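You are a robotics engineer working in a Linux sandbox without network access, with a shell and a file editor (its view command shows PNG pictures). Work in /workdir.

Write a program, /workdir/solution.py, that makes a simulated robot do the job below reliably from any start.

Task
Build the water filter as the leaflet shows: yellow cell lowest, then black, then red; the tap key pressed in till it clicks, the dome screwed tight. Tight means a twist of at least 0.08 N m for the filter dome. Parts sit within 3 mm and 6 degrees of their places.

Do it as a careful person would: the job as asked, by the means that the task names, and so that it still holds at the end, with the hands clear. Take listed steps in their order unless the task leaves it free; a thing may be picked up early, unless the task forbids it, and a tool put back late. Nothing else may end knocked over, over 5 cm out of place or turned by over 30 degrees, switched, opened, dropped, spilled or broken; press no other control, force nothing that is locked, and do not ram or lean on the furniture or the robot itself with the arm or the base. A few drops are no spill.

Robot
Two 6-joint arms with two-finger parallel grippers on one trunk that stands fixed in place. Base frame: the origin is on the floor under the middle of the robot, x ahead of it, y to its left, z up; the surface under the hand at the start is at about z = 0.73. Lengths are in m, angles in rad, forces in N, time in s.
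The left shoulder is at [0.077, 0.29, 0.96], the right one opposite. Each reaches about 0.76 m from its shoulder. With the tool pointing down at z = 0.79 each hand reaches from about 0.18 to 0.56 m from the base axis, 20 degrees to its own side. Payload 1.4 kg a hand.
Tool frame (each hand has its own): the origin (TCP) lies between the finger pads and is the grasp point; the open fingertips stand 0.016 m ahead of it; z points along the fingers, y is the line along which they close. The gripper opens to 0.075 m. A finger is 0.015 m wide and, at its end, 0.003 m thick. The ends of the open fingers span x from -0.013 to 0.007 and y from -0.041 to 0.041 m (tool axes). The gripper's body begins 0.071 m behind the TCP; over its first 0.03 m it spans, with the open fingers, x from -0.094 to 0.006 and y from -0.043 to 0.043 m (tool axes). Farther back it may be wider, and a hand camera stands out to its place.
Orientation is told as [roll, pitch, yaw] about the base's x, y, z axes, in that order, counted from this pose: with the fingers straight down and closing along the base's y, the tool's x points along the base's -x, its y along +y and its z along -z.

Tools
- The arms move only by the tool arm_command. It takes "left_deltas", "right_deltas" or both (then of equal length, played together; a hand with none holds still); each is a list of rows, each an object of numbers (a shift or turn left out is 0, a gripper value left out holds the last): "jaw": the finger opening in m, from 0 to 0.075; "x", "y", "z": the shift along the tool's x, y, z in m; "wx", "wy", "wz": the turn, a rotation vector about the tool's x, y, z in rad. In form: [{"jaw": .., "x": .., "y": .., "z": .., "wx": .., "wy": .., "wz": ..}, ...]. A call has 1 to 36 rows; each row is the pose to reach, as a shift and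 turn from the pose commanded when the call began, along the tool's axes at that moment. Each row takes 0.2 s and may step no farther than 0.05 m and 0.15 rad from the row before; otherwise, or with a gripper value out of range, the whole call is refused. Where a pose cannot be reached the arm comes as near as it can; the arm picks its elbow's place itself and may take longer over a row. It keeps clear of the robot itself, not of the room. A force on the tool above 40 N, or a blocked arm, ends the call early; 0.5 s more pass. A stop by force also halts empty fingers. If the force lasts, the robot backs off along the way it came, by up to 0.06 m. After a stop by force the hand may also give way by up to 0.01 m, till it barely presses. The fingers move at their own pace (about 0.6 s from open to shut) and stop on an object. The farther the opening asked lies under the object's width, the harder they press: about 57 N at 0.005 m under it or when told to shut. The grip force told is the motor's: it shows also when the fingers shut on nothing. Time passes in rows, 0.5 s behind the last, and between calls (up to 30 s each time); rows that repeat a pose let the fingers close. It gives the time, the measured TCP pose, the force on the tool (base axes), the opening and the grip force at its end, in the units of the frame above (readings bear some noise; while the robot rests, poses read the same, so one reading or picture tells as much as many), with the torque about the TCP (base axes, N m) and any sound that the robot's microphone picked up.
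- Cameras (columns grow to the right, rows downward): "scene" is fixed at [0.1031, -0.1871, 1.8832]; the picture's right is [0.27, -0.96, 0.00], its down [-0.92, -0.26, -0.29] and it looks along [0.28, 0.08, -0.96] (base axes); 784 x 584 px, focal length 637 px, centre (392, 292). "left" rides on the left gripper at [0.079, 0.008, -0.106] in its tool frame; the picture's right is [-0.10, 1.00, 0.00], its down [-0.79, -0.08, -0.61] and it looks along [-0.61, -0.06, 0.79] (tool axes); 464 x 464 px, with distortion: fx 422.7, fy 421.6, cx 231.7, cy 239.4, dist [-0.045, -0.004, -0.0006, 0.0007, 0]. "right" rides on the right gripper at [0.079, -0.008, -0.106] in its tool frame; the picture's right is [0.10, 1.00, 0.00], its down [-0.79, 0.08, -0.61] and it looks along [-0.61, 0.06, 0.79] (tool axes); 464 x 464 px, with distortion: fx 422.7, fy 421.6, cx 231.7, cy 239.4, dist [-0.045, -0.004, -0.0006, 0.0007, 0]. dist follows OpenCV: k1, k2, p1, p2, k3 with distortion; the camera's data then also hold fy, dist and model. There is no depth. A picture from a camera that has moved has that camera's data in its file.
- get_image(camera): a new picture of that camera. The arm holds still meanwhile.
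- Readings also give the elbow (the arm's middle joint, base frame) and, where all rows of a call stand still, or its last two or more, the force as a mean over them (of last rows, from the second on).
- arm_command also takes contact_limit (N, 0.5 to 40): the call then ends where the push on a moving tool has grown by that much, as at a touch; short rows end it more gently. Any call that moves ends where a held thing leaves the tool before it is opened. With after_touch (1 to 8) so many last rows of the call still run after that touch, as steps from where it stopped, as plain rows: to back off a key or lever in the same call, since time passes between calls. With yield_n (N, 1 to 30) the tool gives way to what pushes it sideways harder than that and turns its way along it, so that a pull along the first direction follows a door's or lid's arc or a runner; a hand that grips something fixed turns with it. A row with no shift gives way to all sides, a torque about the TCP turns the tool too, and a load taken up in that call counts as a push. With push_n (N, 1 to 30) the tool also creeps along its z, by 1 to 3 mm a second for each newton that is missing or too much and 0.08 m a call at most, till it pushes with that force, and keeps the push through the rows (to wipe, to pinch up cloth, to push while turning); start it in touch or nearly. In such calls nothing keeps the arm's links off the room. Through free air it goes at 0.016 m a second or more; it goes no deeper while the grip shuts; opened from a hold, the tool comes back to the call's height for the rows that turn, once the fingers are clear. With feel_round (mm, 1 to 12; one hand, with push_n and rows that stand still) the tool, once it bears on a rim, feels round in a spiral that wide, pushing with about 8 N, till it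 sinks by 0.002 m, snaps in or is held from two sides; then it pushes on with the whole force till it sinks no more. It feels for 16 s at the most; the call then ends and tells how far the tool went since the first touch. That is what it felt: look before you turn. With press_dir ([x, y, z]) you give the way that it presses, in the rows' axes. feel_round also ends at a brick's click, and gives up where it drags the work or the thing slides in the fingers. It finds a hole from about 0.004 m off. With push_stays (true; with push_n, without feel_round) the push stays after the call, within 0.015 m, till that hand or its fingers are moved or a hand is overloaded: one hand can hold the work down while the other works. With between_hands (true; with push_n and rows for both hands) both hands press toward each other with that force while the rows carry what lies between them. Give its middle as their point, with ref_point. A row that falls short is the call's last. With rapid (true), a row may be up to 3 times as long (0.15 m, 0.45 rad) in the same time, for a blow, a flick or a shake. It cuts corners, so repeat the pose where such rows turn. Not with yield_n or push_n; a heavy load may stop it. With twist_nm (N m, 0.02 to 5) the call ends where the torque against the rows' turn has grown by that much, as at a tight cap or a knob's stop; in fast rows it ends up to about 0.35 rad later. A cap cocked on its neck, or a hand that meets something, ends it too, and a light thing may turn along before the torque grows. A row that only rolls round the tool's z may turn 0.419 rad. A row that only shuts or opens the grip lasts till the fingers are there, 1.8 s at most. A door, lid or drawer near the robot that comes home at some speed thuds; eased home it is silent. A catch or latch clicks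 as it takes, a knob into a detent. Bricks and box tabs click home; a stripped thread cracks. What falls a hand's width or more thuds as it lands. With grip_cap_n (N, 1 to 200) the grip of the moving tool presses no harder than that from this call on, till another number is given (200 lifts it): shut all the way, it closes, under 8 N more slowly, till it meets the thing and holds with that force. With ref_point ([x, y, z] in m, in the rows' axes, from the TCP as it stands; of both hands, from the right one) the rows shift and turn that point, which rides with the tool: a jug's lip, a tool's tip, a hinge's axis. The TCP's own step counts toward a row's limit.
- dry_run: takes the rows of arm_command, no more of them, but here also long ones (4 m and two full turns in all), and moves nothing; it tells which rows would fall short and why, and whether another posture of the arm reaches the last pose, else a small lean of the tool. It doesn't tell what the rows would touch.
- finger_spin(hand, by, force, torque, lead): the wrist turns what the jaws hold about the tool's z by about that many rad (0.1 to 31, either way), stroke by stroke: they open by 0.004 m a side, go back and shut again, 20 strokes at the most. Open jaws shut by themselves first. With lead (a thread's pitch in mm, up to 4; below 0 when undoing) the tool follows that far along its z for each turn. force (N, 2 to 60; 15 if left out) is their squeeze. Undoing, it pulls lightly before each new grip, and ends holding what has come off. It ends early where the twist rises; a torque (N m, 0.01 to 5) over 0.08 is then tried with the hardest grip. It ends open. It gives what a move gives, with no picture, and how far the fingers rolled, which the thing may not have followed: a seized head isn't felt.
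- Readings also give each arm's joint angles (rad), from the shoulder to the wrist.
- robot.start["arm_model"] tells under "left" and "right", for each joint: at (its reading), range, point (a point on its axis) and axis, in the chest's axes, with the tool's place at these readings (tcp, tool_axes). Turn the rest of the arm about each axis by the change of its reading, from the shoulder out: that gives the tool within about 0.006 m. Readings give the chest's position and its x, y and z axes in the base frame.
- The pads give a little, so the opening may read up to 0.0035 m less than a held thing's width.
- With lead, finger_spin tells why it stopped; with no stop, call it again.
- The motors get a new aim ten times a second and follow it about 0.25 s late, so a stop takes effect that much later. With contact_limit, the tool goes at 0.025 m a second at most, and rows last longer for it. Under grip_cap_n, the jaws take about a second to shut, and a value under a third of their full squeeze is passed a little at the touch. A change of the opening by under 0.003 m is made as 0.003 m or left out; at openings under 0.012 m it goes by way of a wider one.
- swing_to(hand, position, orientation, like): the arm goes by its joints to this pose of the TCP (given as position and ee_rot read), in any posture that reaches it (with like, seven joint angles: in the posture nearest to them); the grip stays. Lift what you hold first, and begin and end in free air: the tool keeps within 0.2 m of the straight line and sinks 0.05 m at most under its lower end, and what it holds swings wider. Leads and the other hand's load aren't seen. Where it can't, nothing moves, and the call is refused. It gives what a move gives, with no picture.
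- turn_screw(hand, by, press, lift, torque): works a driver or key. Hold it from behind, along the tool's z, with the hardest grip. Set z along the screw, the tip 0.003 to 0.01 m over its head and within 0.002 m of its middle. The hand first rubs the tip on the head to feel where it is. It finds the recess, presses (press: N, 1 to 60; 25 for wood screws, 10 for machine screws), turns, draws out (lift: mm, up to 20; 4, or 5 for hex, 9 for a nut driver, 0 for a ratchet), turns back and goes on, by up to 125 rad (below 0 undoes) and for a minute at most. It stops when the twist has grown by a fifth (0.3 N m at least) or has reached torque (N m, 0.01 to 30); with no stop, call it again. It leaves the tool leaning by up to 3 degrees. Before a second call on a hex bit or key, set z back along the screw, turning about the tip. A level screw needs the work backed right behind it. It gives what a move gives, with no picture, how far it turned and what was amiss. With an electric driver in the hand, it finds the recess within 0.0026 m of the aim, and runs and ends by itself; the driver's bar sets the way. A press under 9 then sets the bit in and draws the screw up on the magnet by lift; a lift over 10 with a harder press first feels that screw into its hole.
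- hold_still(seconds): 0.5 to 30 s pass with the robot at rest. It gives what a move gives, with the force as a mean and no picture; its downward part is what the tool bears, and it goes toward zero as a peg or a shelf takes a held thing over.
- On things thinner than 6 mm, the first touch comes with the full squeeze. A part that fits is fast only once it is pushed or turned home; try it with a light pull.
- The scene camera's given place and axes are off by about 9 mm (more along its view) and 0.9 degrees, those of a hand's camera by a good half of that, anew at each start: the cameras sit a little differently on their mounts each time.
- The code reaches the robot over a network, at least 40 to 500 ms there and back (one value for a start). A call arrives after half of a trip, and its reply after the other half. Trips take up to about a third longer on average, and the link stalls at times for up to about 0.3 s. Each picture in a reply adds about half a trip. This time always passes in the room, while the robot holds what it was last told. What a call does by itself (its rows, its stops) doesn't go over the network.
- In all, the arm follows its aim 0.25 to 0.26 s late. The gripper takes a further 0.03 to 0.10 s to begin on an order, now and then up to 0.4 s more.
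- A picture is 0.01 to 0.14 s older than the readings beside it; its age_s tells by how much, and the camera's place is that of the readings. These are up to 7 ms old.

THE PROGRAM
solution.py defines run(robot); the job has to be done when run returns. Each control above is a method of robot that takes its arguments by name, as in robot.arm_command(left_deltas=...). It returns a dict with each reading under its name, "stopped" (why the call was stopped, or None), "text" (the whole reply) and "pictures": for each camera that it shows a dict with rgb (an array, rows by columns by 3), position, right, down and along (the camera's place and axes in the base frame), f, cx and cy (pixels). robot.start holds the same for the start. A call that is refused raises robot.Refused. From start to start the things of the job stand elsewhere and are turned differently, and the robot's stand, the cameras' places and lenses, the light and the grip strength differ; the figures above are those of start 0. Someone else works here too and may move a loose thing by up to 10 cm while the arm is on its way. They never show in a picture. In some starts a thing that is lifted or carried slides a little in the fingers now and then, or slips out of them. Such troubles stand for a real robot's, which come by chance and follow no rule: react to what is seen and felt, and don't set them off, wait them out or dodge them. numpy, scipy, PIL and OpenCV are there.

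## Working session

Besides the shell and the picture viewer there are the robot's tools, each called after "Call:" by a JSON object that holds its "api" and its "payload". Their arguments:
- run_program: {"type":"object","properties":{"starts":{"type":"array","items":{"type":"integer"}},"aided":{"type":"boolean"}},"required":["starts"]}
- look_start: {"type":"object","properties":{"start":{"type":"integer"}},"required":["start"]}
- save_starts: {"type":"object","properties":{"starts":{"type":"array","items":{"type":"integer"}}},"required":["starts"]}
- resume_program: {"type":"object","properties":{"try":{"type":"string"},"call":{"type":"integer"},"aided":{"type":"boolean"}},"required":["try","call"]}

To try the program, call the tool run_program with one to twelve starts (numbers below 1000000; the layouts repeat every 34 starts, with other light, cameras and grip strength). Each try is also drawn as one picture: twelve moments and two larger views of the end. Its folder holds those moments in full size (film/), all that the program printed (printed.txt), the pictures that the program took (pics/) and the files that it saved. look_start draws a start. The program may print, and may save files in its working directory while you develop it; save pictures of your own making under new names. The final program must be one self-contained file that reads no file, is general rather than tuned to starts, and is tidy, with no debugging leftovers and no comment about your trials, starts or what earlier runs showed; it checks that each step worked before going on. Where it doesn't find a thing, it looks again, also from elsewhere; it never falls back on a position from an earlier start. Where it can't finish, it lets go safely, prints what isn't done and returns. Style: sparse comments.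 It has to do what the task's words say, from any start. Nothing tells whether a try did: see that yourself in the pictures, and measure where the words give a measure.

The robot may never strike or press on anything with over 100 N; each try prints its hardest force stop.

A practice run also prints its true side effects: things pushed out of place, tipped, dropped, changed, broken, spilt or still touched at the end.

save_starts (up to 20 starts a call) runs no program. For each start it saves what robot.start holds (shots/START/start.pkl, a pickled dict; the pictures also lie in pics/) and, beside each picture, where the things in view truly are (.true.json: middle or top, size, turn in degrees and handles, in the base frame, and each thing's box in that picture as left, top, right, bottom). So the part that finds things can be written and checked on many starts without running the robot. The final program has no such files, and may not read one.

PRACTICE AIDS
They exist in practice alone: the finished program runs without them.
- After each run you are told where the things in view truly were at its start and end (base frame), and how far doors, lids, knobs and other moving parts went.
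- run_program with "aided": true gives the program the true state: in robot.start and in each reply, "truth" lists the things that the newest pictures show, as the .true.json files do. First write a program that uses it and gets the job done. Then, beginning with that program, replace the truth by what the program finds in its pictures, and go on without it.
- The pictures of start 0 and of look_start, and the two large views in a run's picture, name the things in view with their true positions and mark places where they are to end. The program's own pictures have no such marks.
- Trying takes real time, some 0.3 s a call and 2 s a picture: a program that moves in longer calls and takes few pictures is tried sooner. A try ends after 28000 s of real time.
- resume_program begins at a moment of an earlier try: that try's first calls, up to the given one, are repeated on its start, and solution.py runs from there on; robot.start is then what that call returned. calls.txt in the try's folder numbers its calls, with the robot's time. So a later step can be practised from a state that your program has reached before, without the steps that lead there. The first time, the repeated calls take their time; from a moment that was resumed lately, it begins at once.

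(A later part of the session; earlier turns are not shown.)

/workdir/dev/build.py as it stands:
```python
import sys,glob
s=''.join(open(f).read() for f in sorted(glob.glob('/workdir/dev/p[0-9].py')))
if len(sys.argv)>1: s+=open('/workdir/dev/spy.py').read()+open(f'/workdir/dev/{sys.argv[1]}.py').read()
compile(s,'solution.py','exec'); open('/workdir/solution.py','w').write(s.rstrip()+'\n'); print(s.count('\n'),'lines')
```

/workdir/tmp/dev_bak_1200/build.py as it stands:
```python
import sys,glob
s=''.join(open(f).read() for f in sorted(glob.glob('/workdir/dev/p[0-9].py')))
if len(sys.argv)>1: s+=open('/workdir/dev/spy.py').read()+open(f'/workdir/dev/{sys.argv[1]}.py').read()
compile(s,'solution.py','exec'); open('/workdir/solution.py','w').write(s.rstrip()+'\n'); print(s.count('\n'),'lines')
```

Call:
{"api": "run_program", "payload": {"starts": [40,41,46,48,53,57], "aided": true}}

```text
start 40: the program crashed; ended at 2 s after 1 calls; force stops 0; side effects: none; picture: runs/016_start40/film.png
truly, at the start (base frame, m): mineral stone case middle [0.547, 0.196, 0.765], turned -162.0 degrees; filter deck middle [0.335, 0.225, 0.755], turned -90.0 degrees; cartridge sleeve middle [0.514, 0.278, 0.774], turned -95.0 degrees; sand cell middle [0.325, -0.107, 0.752], turned 154.0 degrees; charcoal cell middle [0.41, -0.085, 0.752], turned -21.0 degrees; resin cell middle [0.549, -0.215, 0.752], turned 16.0 degrees; tank ring middle [0.484, 0.432, 0.784], turned -41.0 degrees; tank lid middle [0.441, -0.352, 0.761], turned 88.0 degrees; tap key middle [0.506, -0.104, 0.752], turned -14.0 degrees; filter dome middle [0.268, -0.037, 0.771], turned -94.0 degrees; filter tank middle [0.411, 0.05, 0.804], turned -90.0 degrees; teak board middle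 [0.41, 0.05, 0.742], turned -90.0 degrees; red checked towel middle [0.374, -0.687, 0.751], its own corners [[0.367, -0.595, 0.731], [0.305, -0.728, 0.731], [0.38, -0.776, 0.741], [0.404, -0.615, 0.731]], 25% lying open; filter leaflet middle [0.697, -0.287, 0.863], turned -91.0 degrees
truly, at the end (base frame, m): mineral stone case middle [0.547, 0.196, 0.765], turned -162.0 degrees; filter deck middle [0.335, 0.225, 0.755], turned -90.0 degrees; cartridge sleeve middle [0.514, 0.278, 0.774], turned -95.0 degrees; sand cell middle [0.325, -0.107, 0.752], turned 154.0 degrees; charcoal cell middle [0.41, -0.085, 0.752], turned -21.0 degrees; resin cell middle [0.549, -0.215, 0.752], turned 16.0 degrees; tank ring middle [0.484, 0.432, 0.784], turned -41.0 degrees; tank lid middle [0.441, -0.352, 0.761], turned 88.0 degrees; tap key middle [0.506, -0.104, 0.752], turned -14.0 degrees; filter dome middle [0.268, -0.037, 0.771], turned -94.0 degrees; red checked towel middle [0.374, -0.687, 0.751], its own corners [[0.367, -0.595, 0.731], [0.305, -0.728, 0.731], [0.38, -0.776, 0.741], [0.404, -0.615, 0.731]], 25% lying open; filter tank middle [0.411, 0.05, 0.804], turned -90.0 degrees; filter leaflet middle [0.697, -0.287, 0.863], turned -91.0 degrees; teak board middle [0.41, 0.05, 0.742], turned -90.0 degrees
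Traceback (most recent call last):
  File "solution.py", line 1978, in run
    builder.build()
    ~~~~~~~~~~~~~^^
  File "solution.py", line 1970, in build
    self.survey()
    ~~~~~~~~~~~^^
  File "solution.py", line 2030, in g
    try: r=f(self,*a,**k)
           ~^^^^^^^^^^^^^
  File "solution.py", line 1257, in survey
    self.park(arm)
    ~~~~~~~~~^^^^^
  File "solution.py", line 1212, in park
    self.travel(arm, self.parking[arm], wary=True)
    ~~~~~~~~~~~^^^^^^^^^^^^^^^^^^^^^^^^^^^^^^^^^^^
  File "solution.py", line 1206, in travel
    if arm.follow(leg):
       ~~~~~~~~~~^^^^^
  File "solution.py", line 2093, in _follow2
    return _fo2(self,postures,push,**k)
  File "solution.py", line 2023, in _follow
    FOLLOW.append(dict(side=self.side,q0=q0,P=np.array(postures),q=self.q.copy(),drive=self.drive.copy(),push=np.array(push),held=self.held and self.held.name,stop=r,strain=self.strain(),i=len(SPY.log)-1)); return r
                                                                                                                                                                                                 ^^^^^^^
AttributeError: 'NoneType' object has no attribute 'log'

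start 41: the program crashed; ended at 2 s after 1 calls; force stops 0; side effects: none; picture: runs/016_start41/film.png
truly, at the start (base frame, m): mineral stone case middle [0.483, 0.204, 0.765], turned -4.0 degrees; filter deck middle [0.335, 0.225, 0.755], turned -90.0 degrees; cartridge sleeve middle [0.544, 0.342, 0.774], turned 83.0 degrees; sand cell middle [0.55, -0.324, 0.752], turned -154.0 degrees; charcoal cell middle [0.317, -0.127, 0.752], turned 60.0 degrees; resin cell middle [0.452, -0.172, 0.752], turned 21.0 degrees; tank ring middle [0.365, 0.436, 0.784], turned -172.0 degrees; tank lid middle [0.301, -0.293, 0.761], turned 150.0 degrees; tap key middle [0.288, -0.074, 0.752], turned -114.0 degrees; filter dome middle [0.253, 0.018, 0.771], turned -55.0 degrees; filter tank middle [0.411, 0.05, 0.804], turned -90.0 degrees; teak board middle [0.41, 0.05, 0.742], turned -90.0 degrees; red checked towel middle [0.374, -0.687, 0.751], its own corners [[0.367, -0.595, 0.731], [0.305, -0.728, 0.731], [0.38, -0.776, 0.741], [0.404, -0.615, 0.731]], 25% lying open; filter leaflet middle [0.691, -0.26, 0.863], turned -90.0 degrees
truly, at the end (base frame, m): mineral stone case middle [0.483, 0.204, 0.765], turned -4.0 degrees; filter deck middle [0.335, 0.225, 0.755], turned -90.0 degrees; cartridge sleeve middle [0.544, 0.342, 0.774], turned 83.0 degrees; sand cell middle [0.55, -0.324, 0.752], turned -154.0 degrees; charcoal cell middle [0.317, -0.127, 0.752], turned 60.0 degrees; resin cell middle [0.452, -0.172, 0.752], turned 21.0 degrees; tank ring middle [0.365, 0.436, 0.784], turned -172.0 degrees; tank lid middle [0.301, -0.293, 0.761], turned 150.0 degrees; tap key middle [0.288, -0.074, 0.752], turned -114.0 degrees; filter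 dome middle [0.253, 0.018, 0.771], turned -55.0 degrees; red checked towel middle [0.374, -0.687, 0.751], its own corners [[0.367, -0.595, 0.731], [0.305, -0.728, 0.731], [0.38, -0.776, 0.741], [0.404, -0.615, 0.731]], 25% lying open; filter leaflet middle [0.691, -0.26, 0.863], turned -90.0 degrees
Traceback (most recent call last):
  File "solution.py", line 1978, in run
    builder.build()
    ~~~~~~~~~~~~~^^
  File "solution.py", line 1970, in build
    self.survey()
    ~~~~~~~~~~~^^
  File "solution.py", line 2030, in g
    try: r=f(self,*a,**k)
           ~^^^^^^^^^^^^^
  File "solution.py", line 1257, in survey
    self.park(arm)
    ~~~~~~~~~^^^^^
  File "solution.py", line 1212, in park
    self.travel(arm, self.parking[arm], wary=True)
    ~~~~~~~~~~~^^^^^^^^^^^^^^^^^^^^^^^^^^^^^^^^^^^
  File "solution.py", line 1206, in travel
    if arm.follow(leg):
       ~~~~~~~~~~^^^^^
  File "solution.py", line 2093, in _follow2
    return _fo2(self,postures,push,**k)
  File "solution.py", line 2023, in _follow
    FOLLOW.append(dict(side=self.side,q0=q0,P=np.array(postures),q=self.q.copy(),drive=self.drive.copy(),push=np.array(push),held=self.held and self.held.name,stop=r,strain=self.strain(),i=len(SPY.log)-1)); return r
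                                                                                                                                                                                                 ^^^^^^^
AttributeError: 'NoneType' object has no attribute 'log'

start 46: the program crashed; ended at 2 s after 1 calls; force stops 0; side effects: none; picture: runs/016_start46/film.png
truly, at the start (base frame, m): mineral stone case middle [0.57, 0.196, 0.765], turned -21.0 degrees; filter deck middle [0.385, 0.225, 0.755], turned -90.0 degrees; cartridge sleeve middle [0.564, 0.275, 0.774], turned -171.0 degrees; sand cell middle [0.541, -0.362, 0.752], turned 48.0 degrees; charcoal cell middle [0.598, -0.14, 0.752], turned -80.0 degrees; resin cell middle [0.329, 0.046, 0.752], turned -153.0 degrees; tank ring middle [0.409, 0.436, 0.784], turned -23.0 degrees; tank lid middle [0.393, -0.362, 0.761], turned -69.0 degrees; tap key middle [0.348, -0.183, 0.752], turned 34.0 degrees; filter dome middle [0.308, -0.088, 0.771], turned -64.0 degrees; filter tank middle [0.461, 0.05, 0.804], turned -90.0 degrees; teak board middle [0.46, 0.05, 0.742], turned -90.0 degrees; red checked towel middle [0.424, -0.687, 0.751], its own corners [[0.417, -0.595, 0.731], [0.355, -0.728, 0.731], [0.43, -0.776, 0.741], [0.454, -0.615, 0.731]], 25% lying open
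truly, at the end (base frame, m): mineral stone case middle [0.57, 0.196, 0.765], turned -21.0 degrees; filter deck middle [0.385, 0.225, 0.755], turned -90.0 degrees; cartridge sleeve middle [0.564, 0.275, 0.774], turned -171.0 degrees; sand cell middle [0.541, -0.362, 0.752], turned 48.0 degrees; charcoal cell middle [0.598, -0.14, 0.752], turned -80.0 degrees; resin cell middle [0.329, 0.046, 0.752], turned -153.0 degrees; tank ring middle [0.409, 0.436, 0.784], turned -23.0 degrees; tank lid middle [0.393, -0.362, 0.761], turned -69.0 degrees; tap key middle [0.348, -0.183, 0.752], turned 34.0 degrees; filter dome middle [0.308, -0.088, 0.771], turned -64.0 degrees; red checked towel middle [0.424, -0.687, 0.751], its own corners [[0.417, -0.595, 0.731], [0.355, -0.728, 0.731], [0.43, -0.776, 0.741], [0.454, -0.615, 0.731]], 25% lying open
Traceback (most recent call last):
  File "solution.py", line 1978, in run
    builder.build()
    ~~~~~~~~~~~~~^^
  File "solution.py", line 1970, in build
    self.survey()
    ~~~~~~~~~~~^^
  File "solution.py", line 2030, in g
    try: r=f(self,*a,**k)
           ~^^^^^^^^^^^^^
  File "solution.py", line 1257, in survey
    self.park(arm)
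    ~~~~~~~~~^^^^^
  File "solution.py", line 1212, in park
    self.travel(arm, self.parking[arm], wary=True)
    ~~~~~~~~~~~^^^^^^^^^^^^^^^^^^^^^^^^^^^^^^^^^^^
  File "solution.py", line 1206, in travel
    if arm.follow(leg):
       ~~~~~~~~~~^^^^^
  File "solution.py", line 2093, in _follow2
    return _fo2(self,postures,push,**k)
  File "solution.py", line 2023, in _follow
    FOLLOW.append(dict(side=self.side,q0=q0,P=np.array(postures),q=self.q.copy(),drive=self.drive.copy(),push=np.array(push),held=self.held and self.held.name,stop=r,strain=self.strain(),i=len(SPY.log)-1)); return r
                                                                                                                                                                                                 ^^^^^^^
AttributeError: 'NoneType' object has no attribute 'log'

start 48: the program crashed; ended at 2 s after 1 calls; force stops 0; side effects: none; picture: runs/016_start48/film.png
truly, at the start (base frame, m): mineral stone case middle [0.499, 0.295, 0.765], turned 114.0 degrees; filter deck middle [0.332, 0.285, 0.755], turned 11.0 degrees; cartridge sleeve middle [0.544, 0.375, 0.774], turned -78.0 degrees; sand cell middle [0.479, -0.127, 0.752], turned 158.0 degrees; charcoal cell middle [0.416, -0.054, 0.752], turned -134.0 degrees; resin cell middle [0.374, -0.313, 0.752], turned 37.0 degrees; tank ring middle [0.42, 0.473, 0.784], turned -2.0 degrees; tank lid middle [0.314, -0.19, 0.761], turned 89.0 degrees; tap key middle [0.511, -0.257, 0.752], turned 139.0 degrees; filter dome middle [0.252, 0.041, 0.771], turned 57.0 degrees; filter tank middle [0.411, 0.1, 0.804], turned -90.0 degrees; teak board middle [0.41, 0.1, 0.742], turned -90.0 degrees; red checked towel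 middle [0.374, -0.637, 0.751], its own corners [[0.367, -0.545, 0.731], [0.305, -0.678, 0.731], [0.381, -0.726, 0.741], [0.404, -0.565, 0.731]], 25% lying open
truly, at the end (base frame, m): mineral stone case middle [0.499, 0.295, 0.765], turned 114.0 degrees; filter deck middle [0.332, 0.285, 0.755], turned 11.0 degrees; cartridge sleeve middle [0.544, 0.375, 0.774], turned -78.0 degrees; sand cell middle [0.479, -0.127, 0.752], turned 158.0 degrees; charcoal cell middle [0.416, -0.054, 0.752], turned -134.0 degrees; resin cell middle [0.374, -0.313, 0.752], turned 37.0 degrees; tank ring middle [0.42, 0.473, 0.784], turned -2.0 degrees; tank lid middle [0.314, -0.19, 0.761], turned 89.0 degrees; tap key middle [0.511, -0.257, 0.752], turned 139.0 degrees; filter dome middle [0.252, 0.041, 0.771], turned 57.0 degrees; red checked towel middle [0.374, -0.637, 0.751], its own corners [[0.367, -0.545, 0.731], [0.305, -0.678, 0.731], [0.381, -0.726, 0.741], [0.404, -0.565, 0.731]], 25% lying open
Traceback (most recent call last):
  File "solution.py", line 1978, in run
    builder.build()
    ~~~~~~~~~~~~~^^
  File "solution.py", line 1970, in build
    self.survey()
    ~~~~~~~~~~~^^
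  File "solution.py", line 2030, in g
    try: r=f(self,*a,**k)
           ~^^^^^^^^^^^^^
  File "solution.py", line 1257, in survey
    self.park(arm)
    ~~~~~~~~~^^^^^
  File "solution.py", line 1212, in park
    self.travel(arm, self.parking[arm], wary=True)
    ~~~~~~~~~~~^^^^^^^^^^^^^^^^^^^^^^^^^^^^^^^^^^^
  File "solution.py", line 1206, in travel
    if arm.follow(leg):
       ~~~~~~~~~~^^^^^
  File "solution.py", line 2093, in _follow2
    return _fo2(self,postures,push,**k)
  File "solution.py", line 2023, in _follow
    FOLLOW.append(dict(side=self.side,q0=q0,P=np.array(postures),q=self.q.copy(),drive=self.drive.copy(),push=np.array(push),held=self.held and self.held.name,stop=r,strain=self.strain(),i=len(SPY.log)-1)); return r
                                                                                                                                                                                                 ^^^^^^^
AttributeError: 'NoneType' object has no attribute 'log'

start 53: the program crashed; ended at 1 s after 1 calls; force stops 0; side effects: none; picture: runs/016_start53/film.png
truly, at the start (base frame, m): mineral stone case middle [0.581, 0.361, 0.765], turned 108.0 degrees; filter deck middle [0.42, 0.241, 0.755], turned -113.0 degrees; cartridge sleeve middle [0.654, 0.292, 0.774], turned -92.0 degrees; charcoal cell middle [0.584, -0.372, 0.752], turned -141.0 degrees; resin cell middle [0.569, -0.315, 0.752], turned 10.0 degrees; tank ring middle [0.417, 0.441, 0.784], turned 13.0 degrees; tank lid middle [0.43, -0.304, 0.761], turned 76.0 degrees; tap key middle [0.35, 0.067, 0.752], turned 79.0 degrees; filter dome middle [0.473, -0.109, 0.771], turned -15.0 degrees; filter tank middle [0.511, 0.05, 0.804], turned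 -90.0 degrees; red checked towel middle [0.474, -0.687, 0.751], its own corners [[0.467, -0.595, 0.731], [0.405, -0.728, 0.731], [0.48, -0.776, 0.741], [0.504, -0.615, 0.731]], 25% lying open; teak board middle [0.51, 0.05, 0.742], turned -90.0 degrees
truly, at the end (base frame, m): mineral stone case middle [0.581, 0.361, 0.765], turned 108.0 degrees; filter deck middle [0.42, 0.241, 0.755], turned -113.0 degrees; cartridge sleeve middle [0.654, 0.292, 0.774], turned -92.0 degrees; charcoal cell middle [0.584, -0.372, 0.752], turned -141.0 degrees; resin cell middle [0.569, -0.315, 0.752], turned 10.0 degrees; tank ring middle [0.417, 0.441, 0.784], turned 13.0 degrees; tank lid middle [0.43, -0.304, 0.761], turned 76.0 degrees; tap key middle [0.35, 0.067, 0.752], turned 79.0 degrees; filter dome middle [0.473, -0.109, 0.771], turned -15.0 degrees; red checked towel middle [0.474, -0.687, 0.751], its own corners [[0.467, -0.595, 0.731], [0.405, -0.728, 0.731], [0.48, -0.776, 0.741], [0.504, -0.615, 0.731]], 25% lying open; filter tank middle [0.511, 0.05, 0.804], turned -90.0 degrees; teak board middle [0.51, 0.05, 0.742], turned -90.0 degrees
Traceback (most recent call last):
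  File "solution.py", line 1978, in run
    builder.build()
    ~~~~~~~~~~~~~^^
  File "solution.py", line 1970, in build
    self.survey()
    ~~~~~~~~~~~^^
  File "solution.py", line 2030, in g
    try: r=f(self,*a,**k)
           ~^^^^^^^^^^^^^
  File "solution.py", line 1257, in survey
    self.park(arm)
    ~~~~~~~~~^^^^^
  File "solution.py", line 1212, in park
    self.travel(arm, self.parking[arm], wary=True)
    ~~~~~~~~~~~^^^^^^^^^^^^^^^^^^^^^^^^^^^^^^^^^^^
  File "solution.py", line 1206, in travel
    if arm.follow(leg):
       ~~~~~~~~~~^^^^^
  File "solution.py", line 2093, in _follow2
    return _fo2(self,postures,push,**k)
  File "solution.py", line 2023, in _follow
    FOLLOW.append(dict(side=self.side,q0=q0,P=np.array(postures),q=self.q.copy(),drive=self.drive.copy(),push=np.array(push),held=self.held and self.held.name,stop=r,strain=self.strain(),i=len(SPY.log)-1)); return r
                                                                                                                                                                                                 ^^^^^^^
AttributeError: 'NoneType' object has no attribute 'log'

start 57: the program crashed; ended at 3 s after 1 calls; force stops 0; side effects: none; picture: runs/016_start57/film.png
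truly, at the start (base frame, m): mineral stone case middle [0.304, -0.074, 0.765], turned 84.0 degrees; filter deck middle [0.385, 0.175, 0.755], turned -90.0 degrees; cartridge sleeve middle [0.514, 0.184, 0.774], turned 160.0 degrees; sand cell middle [0.506, -0.385, 0.752], turned 167.0 degrees; charcoal cell middle [0.466, -0.131, 0.752], turned 27.0 degrees; resin cell middle [0.588, -0.223, 0.752], turned -78.0 degrees; tank ring middle [0.531, 0.373, 0.784], turned 159.0 degrees; tank lid middle [0.349, -0.322, 0.761], turned -94.0 degrees; tap key middle [0.57, -0.141, 0.752], turned -137.0 degrees; filter dome middle [0.32, -0.173, 0.771], turned -26.0 degrees; filter tank middle [0.461, 0.0, 0.804], turned -90.0 degrees; teak board middle [0.46, 0.0, 0.742], turned -90.0 degrees; red checked towel middle [0.424, -0.737, 0.751], its own corners [[0.417, -0.645, 0.731], [0.355, -0.778, 0.731], [0.43, -0.826, 0.741], [0.454, -0.665, 0.731]], 25% lying open; wooden tray middle [-0.02, -0.615, 0.741], turned 0.0 degrees
truly, at the end (base frame, m): mineral stone case middle [0.304, -0.074, 0.765], turned 84.0 degrees; filter deck middle [0.385, 0.175, 0.755], turned -90.0 degrees; cartridge sleeve middle [0.514, 0.184, 0.774], turned 160.0 degrees; sand cell middle [0.506, -0.385, 0.752], turned 167.0 degrees; charcoal cell middle [0.466, -0.131, 0.752], turned 27.0 degrees; resin cell middle [0.588, -0.223, 0.752], turned -78.0 degrees; tank ring middle [0.531, 0.373, 0.784], turned 159.0 degrees; tank lid middle [0.349, -0.322, 0.761], turned -94.0 degrees; tap key middle [0.57, -0.141, 0.752], turned -137.0 degrees; filter dome middle [0.32, -0.173, 0.771], turned -26.0 degrees; red checked towel middle [0.424, -0.737, 0.751], its own corners [[0.417, -0.645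, 0.731], [0.355, -0.778, 0.731], [0.43, -0.826, 0.741], [0.454, -0.665, 0.731]], 25% lying open; wooden tray middle [-0.02, -0.615, 0.741], turned 0.0 degrees
Traceback (most recent call last):
  File "solution.py", line 1978, in run
    builder.build()
    ~~~~~~~~~~~~~^^
  File "solution.py", line 1970, in build
    self.survey()
    ~~~~~~~~~~~^^
  File "solution.py", line 2030, in g
    try: r=f(self,*a,**k)
           ~^^^^^^^^^^^^^
  File "solution.py", line 1257, in survey
    self.park(arm)
    ~~~~~~~~~^^^^^
  File "solution.py", line 1212, in park
    self.travel(arm, self.parking[arm], wary=True)
    ~~~~~~~~~~~^^^^^^^^^^^^^^^^^^^^^^^^^^^^^^^^^^^
  File "solution.py", line 1206, in travel
    if arm.follow(leg):
       ~~~~~~~~~~^^^^^
  File "solution.py", line 2093, in _follow2
    return _fo2(self,postures,push,**k)
  File "solution.py", line 2023, in _follow
    FOLLOW.append(dict(side=self.side,q0=q0,P=np.array(postures),q=self.q.copy(),drive=self.drive.copy(),push=np.array(push),held=self.held and self.held.name,stop=r,strain=self.strain(),i=len(SPY.log)-1)); return r
                                                                                                                                                                                                 ^^^^^^^
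AttributeError: 'NoneType' object has no attribute 'log'
```

```bash
cd /workdir && cat dev/x7.py && echo "run=spied(run)" >> dev/x8.py && python dev/build.py x8 && tail -3 solution.py && rm -rf runs/016_*
```

```text
run=spied(_run)
2106 lines
Builder.do_step=_ds2
STRESS=list(STEPS)
run=spied(run)
```

Call:
{"api": "run_program", "payload": {"starts": [40,41,46,48,53,57], "aided": true}}

```text
start 40: the program ran to its end; ended at 331 s after 159 calls; force stops 0; side effects: filter stones is still touched; picture: runs/017_start40/film.png
truly, at the start (base frame, m): mineral stone case middle [0.547, 0.196, 0.765], turned -162.0 degrees; filter deck middle [0.335, 0.225, 0.755], turned -90.0 degrees; cartridge sleeve middle [0.514, 0.278, 0.774], turned -95.0 degrees; sand cell middle [0.325, -0.107, 0.752], turned 154.0 degrees; charcoal cell middle [0.41, -0.085, 0.752], turned -21.0 degrees; resin cell middle [0.549, -0.215, 0.752], turned 16.0 degrees; tank ring middle [0.484, 0.432, 0.784], turned -41.0 degrees; tank lid middle [0.441, -0.352, 0.761], turned 88.0 degrees; tap key middle [0.506, -0.104, 0.752], turned -14.0 degrees; filter dome middle [0.268, -0.037, 0.771], turned -94.0 degrees; filter tank middle [0.411, 0.05, 0.804], turned -90.0 degrees; teak board middle [0.41, 0.05, 0.742], turned -90.0 degrees; red checked towel middle [0.374, -0.687, 0.751], its own corners [[0.367, -0.595, 0.731], [0.305, -0.728, 0.731], [0.38, -0.776, 0.741], [0.404, -0.615, 0.731]], 25% lying open; filter leaflet middle [0.697, -0.287, 0.863], turned -91.0 degrees
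truly, at the end (base frame, m): mineral stone case middle [0.317, -0.03, 1.336], turned 174.0 degrees; filter deck middle [0.335, 0.225, 0.755], turned -90.0 degrees; cartridge sleeve middle [0.514, 0.278, 0.774], turned -95.0 degrees; sand cell middle [0.325, -0.107, 0.752], turned 154.0 degrees; charcoal cell middle [0.41, -0.085, 0.752], turned -21.0 degrees; resin cell middle [0.549, -0.215, 0.752], turned 16.0 degrees; tank ring middle [0.484, 0.432, 0.784], turned -41.0 degrees; tank lid middle [0.441, -0.352, 0.761], turned 88.0 degrees; tap key middle [0.33, 0.05, 0.804], turned 90.0 degrees; filter dome middle [0.268, -0.037, 0.771], turned -94.0 degrees; red checked towel middle [0.374, -0.687, 0.751], its own corners [[0.367, -0.595, 0.731], [0.305, -0.728, 0.731], [0.38, -0.776, 0.741], [0.404, -0.615, 0.731]], 25% lying open
the key slipped out of the fingers; trying again
the case slipped out of the fingers; trying again
the case did not come to lie well in the fingers; trying again
the case can't be set in as it is held; trying again
the case can't be set in as it is held; trying again
the case can't be set in as it is held; trying again
the case can't be set in as it is held; trying again
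the case can't be set in as it is held; trying again
the case can't be set in as it is held; trying again
the case can't be set in as it is held; trying again
the case can't be set in as it is held; trying again
the case can't be set in as it is held; trying again
the case can't be set in as it is held; trying again
the case can't be set in as it is held; trying again
the case can't be set in as it is held; trying again
the case can't be set in as it is held; trying again
the case can't be set in as it is held; trying again
Stopped: the deck could not be fitted. Not done: case, deck, sleeve, yellow, black, red, dome, ring, lid.
cpu 103

start 41: the program ran to its end; ended at 1350 s after 622 calls; force stops 0; side effects: none; picture: runs/017_start41/film.png
truly, at the start (base frame, m): mineral stone case middle [0.483, 0.204, 0.765], turned -4.0 degrees; filter deck middle [0.335, 0.225, 0.755], turned -90.0 degrees; cartridge sleeve middle [0.544, 0.342, 0.774], turned 83.0 degrees; sand cell middle [0.55, -0.324, 0.752], turned -154.0 degrees; charcoal cell middle [0.317, -0.127, 0.752], turned 60.0 degrees; resin cell middle [0.452, -0.172, 0.752], turned 21.0 degrees; tank ring middle [0.365, 0.436, 0.784], turned -172.0 degrees; tank lid middle [0.301, -0.293, 0.761], turned 150.0 degrees; tap key middle [0.288, -0.074, 0.752], turned -114.0 degrees; filter dome middle [0.253, 0.018, 0.771], turned -55.0 degrees; filter tank middle [0.411, 0.05, 0.804], turned -90.0 degrees; teak board middle [0.41, 0.05, 0.742], turned -90.0 degrees; red checked towel middle [0.374, -0.687, 0.751], its own corners [[0.367, -0.595, 0.731], [0.305, -0.728, 0.731], [0.38, -0.776, 0.741], [0.404, -0.615, 0.731]], 25% lying open; filter leaflet middle [0.691, -0.26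, 0.863], turned -90.0 degrees
truly, at the end (base frame, m): mineral stone case middle [0.431, 0.05, 0.787], turned -120.0 degrees; filter deck middle [0.431, 0.05, 0.872], turned -169.0 degrees; tank ring middle [0.431, 0.049, 0.914], turned 117.0 degrees; tank lid middle [0.432, 0.049, 0.968], turned 163.0 degrees; tap key middle [0.33, 0.05, 0.804], turned -90.0 degrees; filter dome middle [0.431, 0.05, 0.907], turned -100.0 degrees; red checked towel middle [0.374, -0.687, 0.751], its own corners [[0.367, -0.595, 0.731], [0.305, -0.728, 0.731], [0.38, -0.776, 0.741], [0.404, -0.615, 0.731]], 25% lying open
the key slipped out of the fingers; trying again
the case slipped out of the fingers; trying again
the case did not come to lie well in the fingers; trying again
the case did not come to lie well in the fingers; trying again
the deck slipped out of the fingers; trying again
the sleeve slipped out of the fingers; trying again
the yellow slipped out of the fingers; trying again
the black slipped out of the fingers; trying again
the red slipped out of the fingers; trying again
the dome slipped out of the fingers; trying again
the ring slipped out of the fingers; trying again
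the lid slipped out of the fingers; trying again
cpu 310

start 46: the program ran to its end; ended at 1538 s after 693 calls; force stops 0; side effects: none; picture: runs/017_start46/film.png
truly, at the start (base frame, m): mineral stone case middle [0.57, 0.196, 0.765], turned -21.0 degrees; filter deck middle [0.385, 0.225, 0.755], turned -90.0 degrees; cartridge sleeve middle [0.564, 0.275, 0.774], turned -171.0 degrees; sand cell middle [0.541, -0.362, 0.752], turned 48.0 degrees; charcoal cell middle [0.598, -0.14, 0.752], turned -80.0 degrees; resin cell middle [0.329, 0.046, 0.752], turned -153.0 degrees; tank ring middle [0.409, 0.436, 0.784], turned -23.0 degrees; tank lid middle [0.393, -0.362, 0.761], turned -69.0 degrees; tap key middle [0.348, -0.183, 0.752], turned 34.0 degrees; filter dome middle [0.308, -0.088, 0.771], turned -64.0 degrees; filter tank middle [0.461, 0.05, 0.804], turned -90.0 degrees; teak board middle [0.46, 0.05, 0.742], turned -90.0 degrees; red checked towel middle [0.424, -0.687, 0.751], its own corners [[0.417, -0.595, 0.731], [0.355, -0.728, 0.731], [0.43, -0.776, 0.741], [0.454, -0.615, 0.731]], 25% lying open
truly, at the end (base frame, m): mineral stone case middle [0.479, 0.05, 0.787], turned -95.0 degrees; filter deck middle [0.481, 0.05, 0.872], turned -134.0 degrees; tank ring middle [0.48, 0.05, 0.914], turned -71.0 degrees; tank lid middle [0.481, 0.051, 0.968], turned -31.0 degrees; tap key middle [0.38, 0.05, 0.804], turned -90.0 degrees; filter dome middle [0.481, 0.05, 0.907], turned 160.0 degrees; red checked towel middle [0.424, -0.687, 0.751], its own corners [[0.417, -0.595, 0.731], [0.355, -0.728, 0.731], [0.43, -0.776, 0.741], [0.454, -0.615, 0.731]], 25% lying open; wooden tray middle [-0.02, -0.565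, 0.741], turned 0.0 degrees
the key slipped out of the fingers; trying again
the case slipped out of the fingers; trying again
the deck slipped out of the fingers; trying again
the sleeve slipped out of the fingers; trying again
the sleeve is not where it was; trying again
no free way for the arm; trying again
the sleeve had to be set down elsewhere first; trying again
the yellow slipped out of the fingers; trying again
the yellow lies where it can't be taken; trying again
the yellow lies where it can't be taken; trying again
the yellow lies where it can't be taken; trying again
the yellow lies where it can't be taken; trying again
the yellow lies where it can't be taken; trying again
the black slipped out of the fingers; trying again
the red slipped out of the fingers; trying again
the dome slipped out of the fingers; trying again
the ring slipped out of the fingers; trying again
the lid slipped out of the fingers; trying again
cpu 575

start 48: the program ran to its end; ended at 1185 s after 351 calls; force stops 0; side effects: none; picture: runs/017_start48/film.png
truly, at the start (base frame, m): mineral stone case middle [0.499, 0.295, 0.765], turned 114.0 degrees; filter deck middle [0.332, 0.285, 0.755], turned 11.0 degrees; cartridge sleeve middle [0.544, 0.375, 0.774], turned -78.0 degrees; sand cell middle [0.479, -0.127, 0.752], turned 158.0 degrees; charcoal cell middle [0.416, -0.054, 0.752], turned -134.0 degrees; resin cell middle [0.374, -0.313, 0.752], turned 37.0 degrees; tank ring middle [0.42, 0.473, 0.784], turned -2.0 degrees; tank lid middle [0.314, -0.19, 0.761], turned 89.0 degrees; tap key middle [0.511, -0.257, 0.752], turned 139.0 degrees; filter dome middle [0.252, 0.041, 0.771], turned 57.0 degrees; filter tank middle [0.411, 0.1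, 0.804], turned -90.0 degrees; teak board middle [0.41, 0.1, 0.742], turned -90.0 degrees; red checked towel middle [0.374, -0.637, 0.751], its own corners [[0.367, -0.545, 0.731], [0.305, -0.678, 0.731], [0.381, -0.726, 0.741], [0.404, -0.565, 0.731]], 25% lying open
truly, at the end (base frame, m): mineral stone case middle [0.43, 0.101, 0.787], turned -180.0 degrees; filter deck middle [0.431, 0.099, 0.872], turned -5.0 degrees; cartridge sleeve middle [0.519, 0.15, 0.765], turned 13.0 degrees; sand cell middle [0.479, -0.127, 0.752], turned 158.0 degrees; charcoal cell middle [0.416, -0.054, 0.752], turned -134.0 degrees; resin cell middle [0.374, -0.313, 0.752], turned 37.0 degrees; tank ring middle [0.42, 0.473, 0.784], turned -2.0 degrees; tank lid middle [0.329, -0.142, 0.761], turned 89.0 degrees; tap key middle [0.412, 0.211, 0.752], turned 45.0 degrees; filter dome middle [0.252, 0.041, 0.771], turned 57.0 degrees; red checked towel middle [0.374, -0.637, 0.751], its own corners [[0.367, -0.545, 0.731], [0.305, -0.678, 0.731], [0.381, -0.726, 0.741], [0.404, -0.565, 0.731]], 25% lying open
the key slipped out of the fingers; trying again
the arm met something; trying again
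the key lies where it can't be taken; trying again
the key lies where it can't be taken; trying again
the key lies where it can't be taken; trying again
the key lies where it can't be taken; trying again
the key lies where it can't be taken; trying again
the key lies where it can't be taken; trying again
the case slipped out of the fingers; trying again
the case slipped out of the fingers; trying again
the deck slipped out of the fingers; trying again
the sleeve slipped out of the fingers; trying again
the sleeve is not where it was; trying again
the sleeve is not where it was; trying again
the sleeve is not where it was; trying again
the sleeve lies where it can't be taken; trying again
the sleeve lies where it can't be taken; trying again
the sleeve lies where it can't be taken; trying again
the sleeve is not where it was; trying again
Stopped: the sleeve could not be fitted. Not done: key, sleeve, yellow, black, red, dome, ring, lid.
cpu 780

start 53: the program ran to its end; ended at 1174 s after 618 calls; force stops 0; side effects: none; picture: runs/017_start53/film.png
truly, at the start (base frame, m): mineral stone case middle [0.581, 0.361, 0.765], turned 108.0 degrees; filter deck middle [0.42, 0.241, 0.755], turned -113.0 degrees; cartridge sleeve middle [0.654, 0.292, 0.774], turned -92.0 degrees; charcoal cell middle [0.584, -0.372, 0.752], turned -141.0 degrees; resin cell middle [0.569, -0.315, 0.752], turned 10.0 degrees; tank ring middle [0.417, 0.441, 0.784], turned 13.0 degrees; tank lid middle [0.43, -0.304, 0.761], turned 76.0 degrees; tap key middle [0.35, 0.067, 0.752], turned 79.0 degrees; filter dome middle [0.473, -0.109, 0.771], turned -15.0 degrees; filter tank middle [0.511, 0.05, 0.804], turned -90.0 degrees; red checked towel middle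 [0.474, -0.687, 0.751], its own corners [[0.467, -0.595, 0.731], [0.405, -0.728, 0.731], [0.48, -0.776, 0.741], [0.504, -0.615, 0.731]], 25% lying open; teak board middle [0.51, 0.05, 0.742], turned -90.0 degrees
truly, at the end (base frame, m): mineral stone case middle [0.529, 0.05, 0.787], turned 130.0 degrees; filter deck middle [0.53, 0.05, 0.872], turned -176.0 degrees; tank ring middle [0.532, 0.05, 0.914], turned -42.0 degrees; tank lid middle [0.532, 0.05, 0.968], turned 106.0 degrees; tap key middle [0.43, 0.05, 0.804], turned 89.0 degrees; filter dome middle [0.53, 0.05, 0.907], turned -110.0 degrees; filter tank middle [0.511, 0.05, 0.804], turned -90.0 degrees; teak board middle [0.51, 0.05, 0.742], turned -90.0 degrees
the key slipped out of the fingers; trying again
the case slipped out of the fingers; trying again
the case slipped out of the fingers; trying again
the deck slipped out of the fingers; trying again
the sleeve slipped out of the fingers; trying again
the yellow slipped out of the fingers; trying again
the black slipped out of the fingers; trying again
the red slipped out of the fingers; trying again
the dome slipped out of the fingers; trying again
the ring slipped out of the fingers; trying again
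the lid slipped out of the fingers; trying again
cpu 419

start 57: the program ran to its end; ended at 1029 s after 328 calls; force stops 0; side effects: none; picture: runs/017_start57/film.png
truly, at the start (base frame, m): mineral stone case middle [0.304, -0.074, 0.765], turned 84.0 degrees; filter deck middle [0.385, 0.175, 0.755], turned -90.0 degrees; cartridge sleeve middle [0.514, 0.184, 0.774], turned 160.0 degrees; sand cell middle [0.506, -0.385, 0.752], turned 167.0 degrees; charcoal cell middle [0.466, -0.131, 0.752], turned 27.0 degrees; resin cell middle [0.588, -0.223, 0.752], turned -78.0 degrees; tank ring middle [0.531, 0.373, 0.784], turned 159.0 degrees; tank lid middle [0.349, -0.322, 0.761], turned -94.0 degrees; tap key middle [0.57, -0.141, 0.752], turned -137.0 degrees; filter dome middle [0.32, -0.173, 0.771], turned -26.0 degrees; filter tank middle [0.461, 0.0, 0.804], turned -90.0 degrees; teak board middle [0.46, 0.0, 0.742], turned -90.0 degrees; red checked towel middle [0.424, -0.737, 0.751], its own corners [[0.417, -0.645, 0.731], [0.355, -0.778, 0.731], [0.43, -0.826, 0.741], [0.454, -0.665, 0.731]], 25% lying open; wooden tray middle [-0.02, -0.615, 0.741], turned 0.0 degrees
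truly, at the end (base frame, m): mineral stone case middle [0.479, 0.0, 0.787], turned 89.0 degrees; filter deck middle [0.481, 0.0, 0.872], turned -108.0 degrees; cartridge sleeve middle [0.71, 0.059, 0.762], turned 48.0 degrees; sand cell middle [0.506, -0.385, 0.752], turned 167.0 degrees; charcoal cell middle [0.466, -0.131, 0.752], turned 27.0 degrees; resin cell middle [0.588, -0.223, 0.752], turned -78.0 degrees; tank ring middle [0.531, 0.373, 0.784], turned 159.0 degrees; tank lid middle [0.349, -0.322, 0.761], turned -94.0 degrees; tap key middle [0.38, 0.0, 0.804], turned 90.0 degrees; filter dome middle [0.32, -0.173, 0.771], turned -26.0 degrees
the key slipped out of the fingers; trying again
the key had to be set down elsewhere first; trying again
the case slipped out of the fingers; trying again
the deck slipped out of the fingers; trying again
the sleeve slipped out of the fingers; trying again
the sleeve lies where it can't be taken; trying again
the sleeve is not where it was; trying again
the sleeve is not where it was; trying again
the sleeve was not found; trying again
the sleeve is not where it was; trying again
the sleeve is not where it was; trying again
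the sleeve lies where it can't be taken; trying again
Stopped: the sleeve could not be fitted. Not done: sleeve, yellow, black, red, dome, ring, lid.
cpu 557
```

```bash
cd /workdir; grep -h "FORCED" runs/017_*/dev.txt | sed 's/^\[[0-9 s]*\] *FORCED DROP//' | sort | awk '{printf "%s; ", $0} END{print ""}' | sed 's/hand z //g; s/ lies//g' | fold -w 4000; echo; sed -n '/== case/,$p' runs/017_start40/dev.txt | cut -c1-190 | head -16
```

```text
 black 109 ([53, -397, -52], 0, -135.0);  black 166 ([-13, -136, -52], 0, 55.0);  black 166 ([71, -118, -52], 0, -100.0);  case 161 ([82, 146, -39], 0, -20.0);  case 193 ([94, 61, -39], 0, -15.0);  case 197 ([23, 204, -39], 0, 98.0);  case 200 ([83, 163, -39], 0, 105.0);  case 204 ([130, 84, -32], 18, -155.0);  case 243 ([-103, -70, -39], 0, 74.0);  deck 185 ([-97, 184, -49], 0, -114.0);  deck 196 ([-59, 159, -49], 0, -92.0);  deck 213 ([-78, 154, -49], 0, -90.0);  deck 217 ([-61, 154, -49], 0, -93.0);  deck 220 ([-96, 177, -49], 0, 9.0);  dome 245 ([-78, -141, -33], 0, -43.0);  dome 257 ([-181, -217, -34], 97, -21.0);  dome 263 ([8, -139, -33], 0, -18.0);  key 136 ([-180, -4, -52], 108, 80.0);  key 150 ([91, -288, -52], 108, 132.0);  key 205 ([77, -111, -52], 108, -31.0);  key 221 ([-106, -113, -52], 108, 57.0);  key 222 ([-54, -128, -52], 108, 88.0);  key 227 ([106, -83, -52], 108, 91.0);  lid 164 ([-65, -308, -43], 0, 149.0);  lid 234 ([7, -289, -43], 0, -45.0);  lid 99 ([-102, -354, -43], 0, 75.0);  red 113 ([36, -338, -52], 0, 14.0);  red 175 ([-145, -34, -52], 0, -151.0);  red 201 ([13, -207, -52], 0, 30.0);  ring 183 ([-118, 390, -20], 0, 11.0);  ring 226 ([9, 306, -20], 0, -39.0);  ring 254 ([1, 323, -20], 0, 177.0);  sleeve 207 ([116, 229, -30], 0, -96.0);  sleeve 229 ([89, 50, -39], 86, 13.0);  sleeve 232 ([217, 164, -42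], 180, 0.0);  sleeve 235 ([230, 59, -42], 180, 48.0);  sleeve 239 ([121, 131, -34], 74, 97.0);  yellow 179 ([130, -223, -52], 0, 57.0);  yellow 186 ([125, -266, -52], 0, -141.0);  yellow 217 ([-101, -117, -52], 0, -92.0); 

[95 210s] == case
[103 227s]  pick case left awk 0.25 w 12.6/12.6 [-0.4  0.5  0.9]
[105 230s]    [txt] heard: thud
[107 232s]   FORCED DROP case hand z 204 lies ([130, 84, -32], 18, -155.0)
[107 232s]   FAIL in fit : the case slipped out of the fingers @ ['fit:1893', 'insert:1798', 'travel:1206', '_follow2:2091']
[114 244s]  check case False [ -6.    6.   -4.7 -64.3  23.4] true ([130, 84, -32], 18, -155.0)
[120 268s]  inspect case [0.56  0.132 0.766] True ('tilt 162', array([137.5,  83. , -57.5])) ([130, 84, -32], 18, -155.0)
[126 282s]  pick case left awk 0.00 w 52.6/52.6 [-0.8 -0.5  0.9]
[137 301s]   FAIL in hand_over : the case did not come to lie well in the fingers @ ['hand_over:1737', 'grasp:1517', 'pinch:1513']
[140 310s]   FAIL in put_down : there is no place to put the case down @ ['put_down:1594']
[141 310s]   FAIL in fit : the case can't be set in as it is held @ ['fit:1893', 'insert:1781']
[142 313s]   FAIL in put_down : there is no place to put the case down @ ['put_down:1594']
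[143 313s]   FAIL in fit : the case can't be set in as it is held @ ['fit:1893', 'insert:1781']
[144 316s]   FAIL in put_down : there is no place to put the case down @ ['put_down:1594']
[145 316s]   FAIL in fit : the case can't be set in as it is held @ ['fit:1893', 'insert:1781']
[146 319s]   FAIL in put_down : there is no place to put the case down @ ['put_down:1594']
```

```bash
cd /workdir && cat dev/show.py dev/rep.py dev/hook.py; sed -n '/== case/,/== deck/p' runs/017_start41/dev.txt | cut -c1-170 | head -16
```

```text
# show.py RUN tag|log-numbers [cols] [scale] [only,...]   (numbers as in dev.txt: the last picture before each; n+ = k-th earlier via tuples)
exec(open('/workdir/dev/lib.py').read())
a=sys.argv; P=pics(a[1])
if a[2][0]=='[': idx=[max(i for i in P if i<n) for n in eval(a[2])]
elif '-' in a[2]: lo,hi=map(int,a[2].split('-')); idx=[i for i in P if lo<=i<hi]
else: idx=pics(a[1],a[2])
print(idx)
fitsheet(a[1],idx,int(a[3]) if len(a)>3 else 4,float(a[4]) if len(a)>4 else .85,only=a[5].split(',') if len(a)>5 else None)
# state(run,n): replays a run's own solution.py on its logged replies until call n+1 is asked for (or the method `until` is entered after n calls); returns the Builder in today's classes
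import types,io,copy
class _Halt(BaseException): pass
def state(run,n,until=None):
    f=f'/workdir/tmp/st_{run}_{n}_{until}.pkl'
    if not os.path.exists(f):
        start,L=pickle.load(open(f'/workdir/runs/{run}/log.pkl','rb')); cwd=os.getcwd(); os.makedirs('/workdir/tmp/rep',exist_ok=True); os.chdir('/workdir/tmp/rep')
        m=types.ModuleType('old'); sys.modules['old']=m; exec(compile(open(f'/workdir/runs/{run}/solution.py').read(),'old','exec'),m.__dict__); B=[]
        class R:
            Refused=type('Refused',(Exception,),{}); i=0
            def __getattr__(s,name):
                def g(**k):
                    if s.i>=n: raise _Halt
                    o=L[s.i]; s.i+=1; assert o['call']==name,(s.i,name); return o
                return g
        r=R(); r.start=start; i0=m.Rig.__init__
        def ini(s,*a): B.append(s); i0(s,*a)
        m.Rig.__init__=ini
        if until:
            c,meth=until.split('.'); c=getattr(m,c); g0=getattr(c,meth)
            def g(s,*a,**k):
                if r.i>=n: B[0].halt=(a,k,s); raise _Halt
                return g0(s,*a,**k)
            setattr(c,meth,g)
        m.SPY=m.Spy(r)
        try: m._run(m.SPY)
        except _Halt: pass
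        b=B[0]; b.robot=b.left.robot=b.right.robot=None; os.chdir(cwd); pickle.dump(b,open(f,'wb'))
    class U(pickle.Unpickler):
        def find_class(s,mod,name): return globals()[name] if mod=='old' else super().find_class(mod,name)
    b=U(open(f,'rb')).load()
    for t in list(b.things.values())+[s[0] for v in b.world.views for s in v.sightings if s[0]]+[a.held for a in b.arms if a.held]: t.shape=SHAPES[t.name]
    return b
# hooked(run, install): replays a run's own solution.py on its logged replies; install(module, robot, out) may wrap methods and append to out
import types,copy
def hooked(run,install,n=10**9):
    start,L=pickle.load(open(f'/workdir/runs/{run}/log.pkl','rb')); cwd=os.getcwd(); d=f'/workdir/tmp/rep{os.getpid()}'; os.makedirs(d,exist_ok=True); os.chdir(d)
    m=types.ModuleType('old'); sys.modules['old']=m; exec(compile(open(f'/workdir/runs/{run}/solution.py').read(),'old','exec'),m.__dict__); out=[]
    class Halt(BaseException): pass
    class R:
        Refused=type('Refused',(Exception,),{}); i=0
        def __getattr__(s,name):
            def g(**k):
                if s.i>=min(n,len(L)): raise Halt
                o=L[s.i]; s.i+=1; assert o['call']==name,(s.i,name); return o
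            return g
    r=R(); r.start=start; r.L=L; install(m,r,out); m.SPY=m.Spy(r)
    try: m._run(m.SPY)
    except Halt: pass
    except AssertionError as e: print('diverged',run,e)
    os.chdir(cwd); os.system('rm -rf '+d); return out
[99 228s] == case
[107 247s]  pick case left awk 0.38 w 12.6/12.6 [0.7 0.1 5.1]
[109 250s]    [txt] heard: thud
[111 251s]   FORCED DROP case hand z 193 lies ([94, 61, -39], 0, -15.0)
[111 251s]   FAIL in fit : the case slipped out of the fingers @ ['fit:1893', 'insert:1798', 'travel:1206', '_follow2:2091']
[118 265s]  check case False [ -3.7   4.7 -10.  -68.1 -25.6] true ([94, 61, -39], 0, -15.0)
[126 282s]   FAIL in pick : the case did not come to lie well in the fingers @ ['pick:1505', 'grasp:1517', 'pinch:1513']
[132 294s]  check case False [ -5.1   4.   -9.3 -25.1 -56.9] true ([94, 61, -39], 0, -15.0)
[140 312s]   FAIL in pick : the case did not come to lie well in the fingers @ ['pick:1505', 'grasp:1517', 'pinch:1513']
[146 323s]  check case False [ -6.9   2.9  -6.8 -83.4  -3. ] true ([94, 61, -39], 0, -15.0)
[152 350s]  inspect case [0.526 0.105 0.765] True ('tilt 0', array([ 94.2,  60.6, -38.9])) ([94, 61, -39], 0, -15.0)
[159 367s]  pick case left awk 0.25 w 12.8/12.8 [-1.3  2.5 -5.3]
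[167 385s]  enter lean 0 depth 3.5 short -0.7 [ 0.2 -0.1  0.2  2.3]
[170 390s]  check case True [ 0.8  0.4 -0.6  4.1  1.9] true ([1, 0, -17], 0, -119.0)
[170 390s] == deck
```

```bash
cd /workdir && cut -c1-175 runs/017_start48/dev.txt | grep -v "FAIL in fit : the .* slipped" | sed -n '2,22p'; echo; sed -n '/== sleeve/,$p' runs/017_start48/dev.txt | cut -c1-160 | grep -v "thud" | head -24
```

```text
[35 102s] == key
[41 113s]  pick key right awk 0.33 w 12.4/12.4 [0.4 1.2 4.9]
[42 113s]   gauge 0  [-0.1 -0.  -0.1  0.2 -0.6  0.3]
[45 118s]   FORCED DROP key hand z 150 lies ([91, -288, -52], 108, 132.0)
[45 118s]   FAIL in hand_over : the key slipped out of the fingers @ ['hand_over:1726', 'travel:1206', '_follow2:2091']
[52 168s]  inspect key [ 0.525 -0.186  0.752] True ('tilt 108', array([  92.2, -287.3,  -52.5])) ([91, -288, -52], 108, 132.0)
[57 179s]  pick key right awk 0.33 w 12.4/12.4 [-0.   0.6  2.3]
[58 179s]   gauge 0  [-0.1  0.  -0.1  0.  -0.3  0.1]
[62 188s]   gauge 1 SLID [-10.    1.3  16.7   6.2  89.9   1.3]
[65 191s]   gauge 1  [  8.6   0.2 -16.2 -20.  -84.4   5.1]
[72 203s]   gauge 2  [-0.6  0.1  2.4 -6.6  1.3 -7.4]
[73 209s]  handed over w 7.1 [-0.5  0.1  2.2 -6.6  2.3 -7.4]
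[74 209s]   gauge 1  [ 0.9 -0.3 -1.6 16.1  3.  17.8]
[80 224s]  enter lean 0 depth 9.5 short 11.0 [-0.8 -0.9 -2.6 -3.5]
[85 237s]  enter lean 0.25 depth 9.5 short 12.0 [  0.2  -3.2 -11.3  -6.5]
[89 243s]   gauge 2  [ 0.2 -0.3  2.   3.3  1.6  0.2]
[90 248s]    [txt] left hand out of reach, approached as far as the arm can: row 4 (row 4: the arm would meet the other arm; short by 0.008 m and 0.017 rad)
[90 248s]   FAIL in enter : the arm met something @ ['enter:1752', 'settle:1016', 'glide:1012']
[94 260s]    [stop] stopped in row 7 (left hand): the held thing left the tool; the commanded pose is now the measured one
[94 260s]   FAIL in put_down : the key slipped out of the fingers @ ['put_down:1595', 'travel:1206', '_follow2:2093', '_follow:2022']
[98 297s]  inspect key [ 0.509 -0.162  0.742] False False ([29, 93, -52], 108, -68.0)

[272 978s] == sleeve
[281 1000s]  pick sleeve left awk 0.38 w 47.7/47.7 [1.3 0.6 5.3]
[285 1006s]   FORCED DROP sleeve hand z 229 lies ([89, 50, -39], 86, 13.0)
[285 1006s]   FAIL in fit : the sleeve slipped out of the fingers @ ['fit:1893', 'insert:1798', 'travel:1206', '_follow2:2091']
[291 1017s]  check sleeve False [ -2.4   1.8 -11.4 -36.2 -42.6] true ([89, 50, -39], 86, 13.0)
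[295 1025s]   FAIL in pick : the sleeve is not where it was @ ['pick:1502']
[301 1038s]  check sleeve False [  -1.5    0.2   -7.2  -46.2 -129.8] true ([89, 50, -39], 86, 13.0)
[305 1046s]   FAIL in pick : the sleeve is not where it was @ ['pick:1502']
[311 1058s]  check sleeve False [  -1.5    1.3   -7.8  -72.9 -105.9] true ([89, 50, -39], 86, 13.0)
[315 1067s]   FAIL in pick : the sleeve is not where it was @ ['pick:1502']
[321 1079s]  check sleeve False [ -1.7   0.6 -10.3 -43.1 -81.9] true ([89, 50, -39], 86, 13.0)
[323 1083s]   FAIL in fit : the sleeve lies where it can't be taken @ ['fit:1891', 'relocate:1608']
[327 1090s]  check sleeve False [ -1.8   0.4 -10.4 -23.4 -93.7] true ([89, 50, -39], 86, 13.0)
[329 1095s]   FAIL in fit : the sleeve lies where it can't be taken @ ['fit:1891', 'relocate:1608']
[333 1102s]  check sleeve False False true ([89, 50, -39], 86, 13.0)
[339 1156s]  inspect sleeve [0.497 0.166 0.742] True ('tilt 88', array([ 86.8,  51.8, -38.6])) ([89, 50, -39], 86, 13.0)
[339 1156s]   FAIL in fit : the sleeve lies where it can't be taken @ ['fit:1891', 'relocate:1608']
[345 1169s]  check sleeve False [  -1.9    0.7   -7.9  -81.7 -119.8] true ([89, 50, -39], 86, 13.0)
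[349 1178s]   FAIL in pick : the sleeve is not where it was @ ['pick:1502']
[351 1185s]   FAIL in do_step : the sleeve could not be fitted @ ['do_step:1915']
[351 1185s]   STEP FAILED sleeve ([89, 50, -39], 86, 13.0)
```

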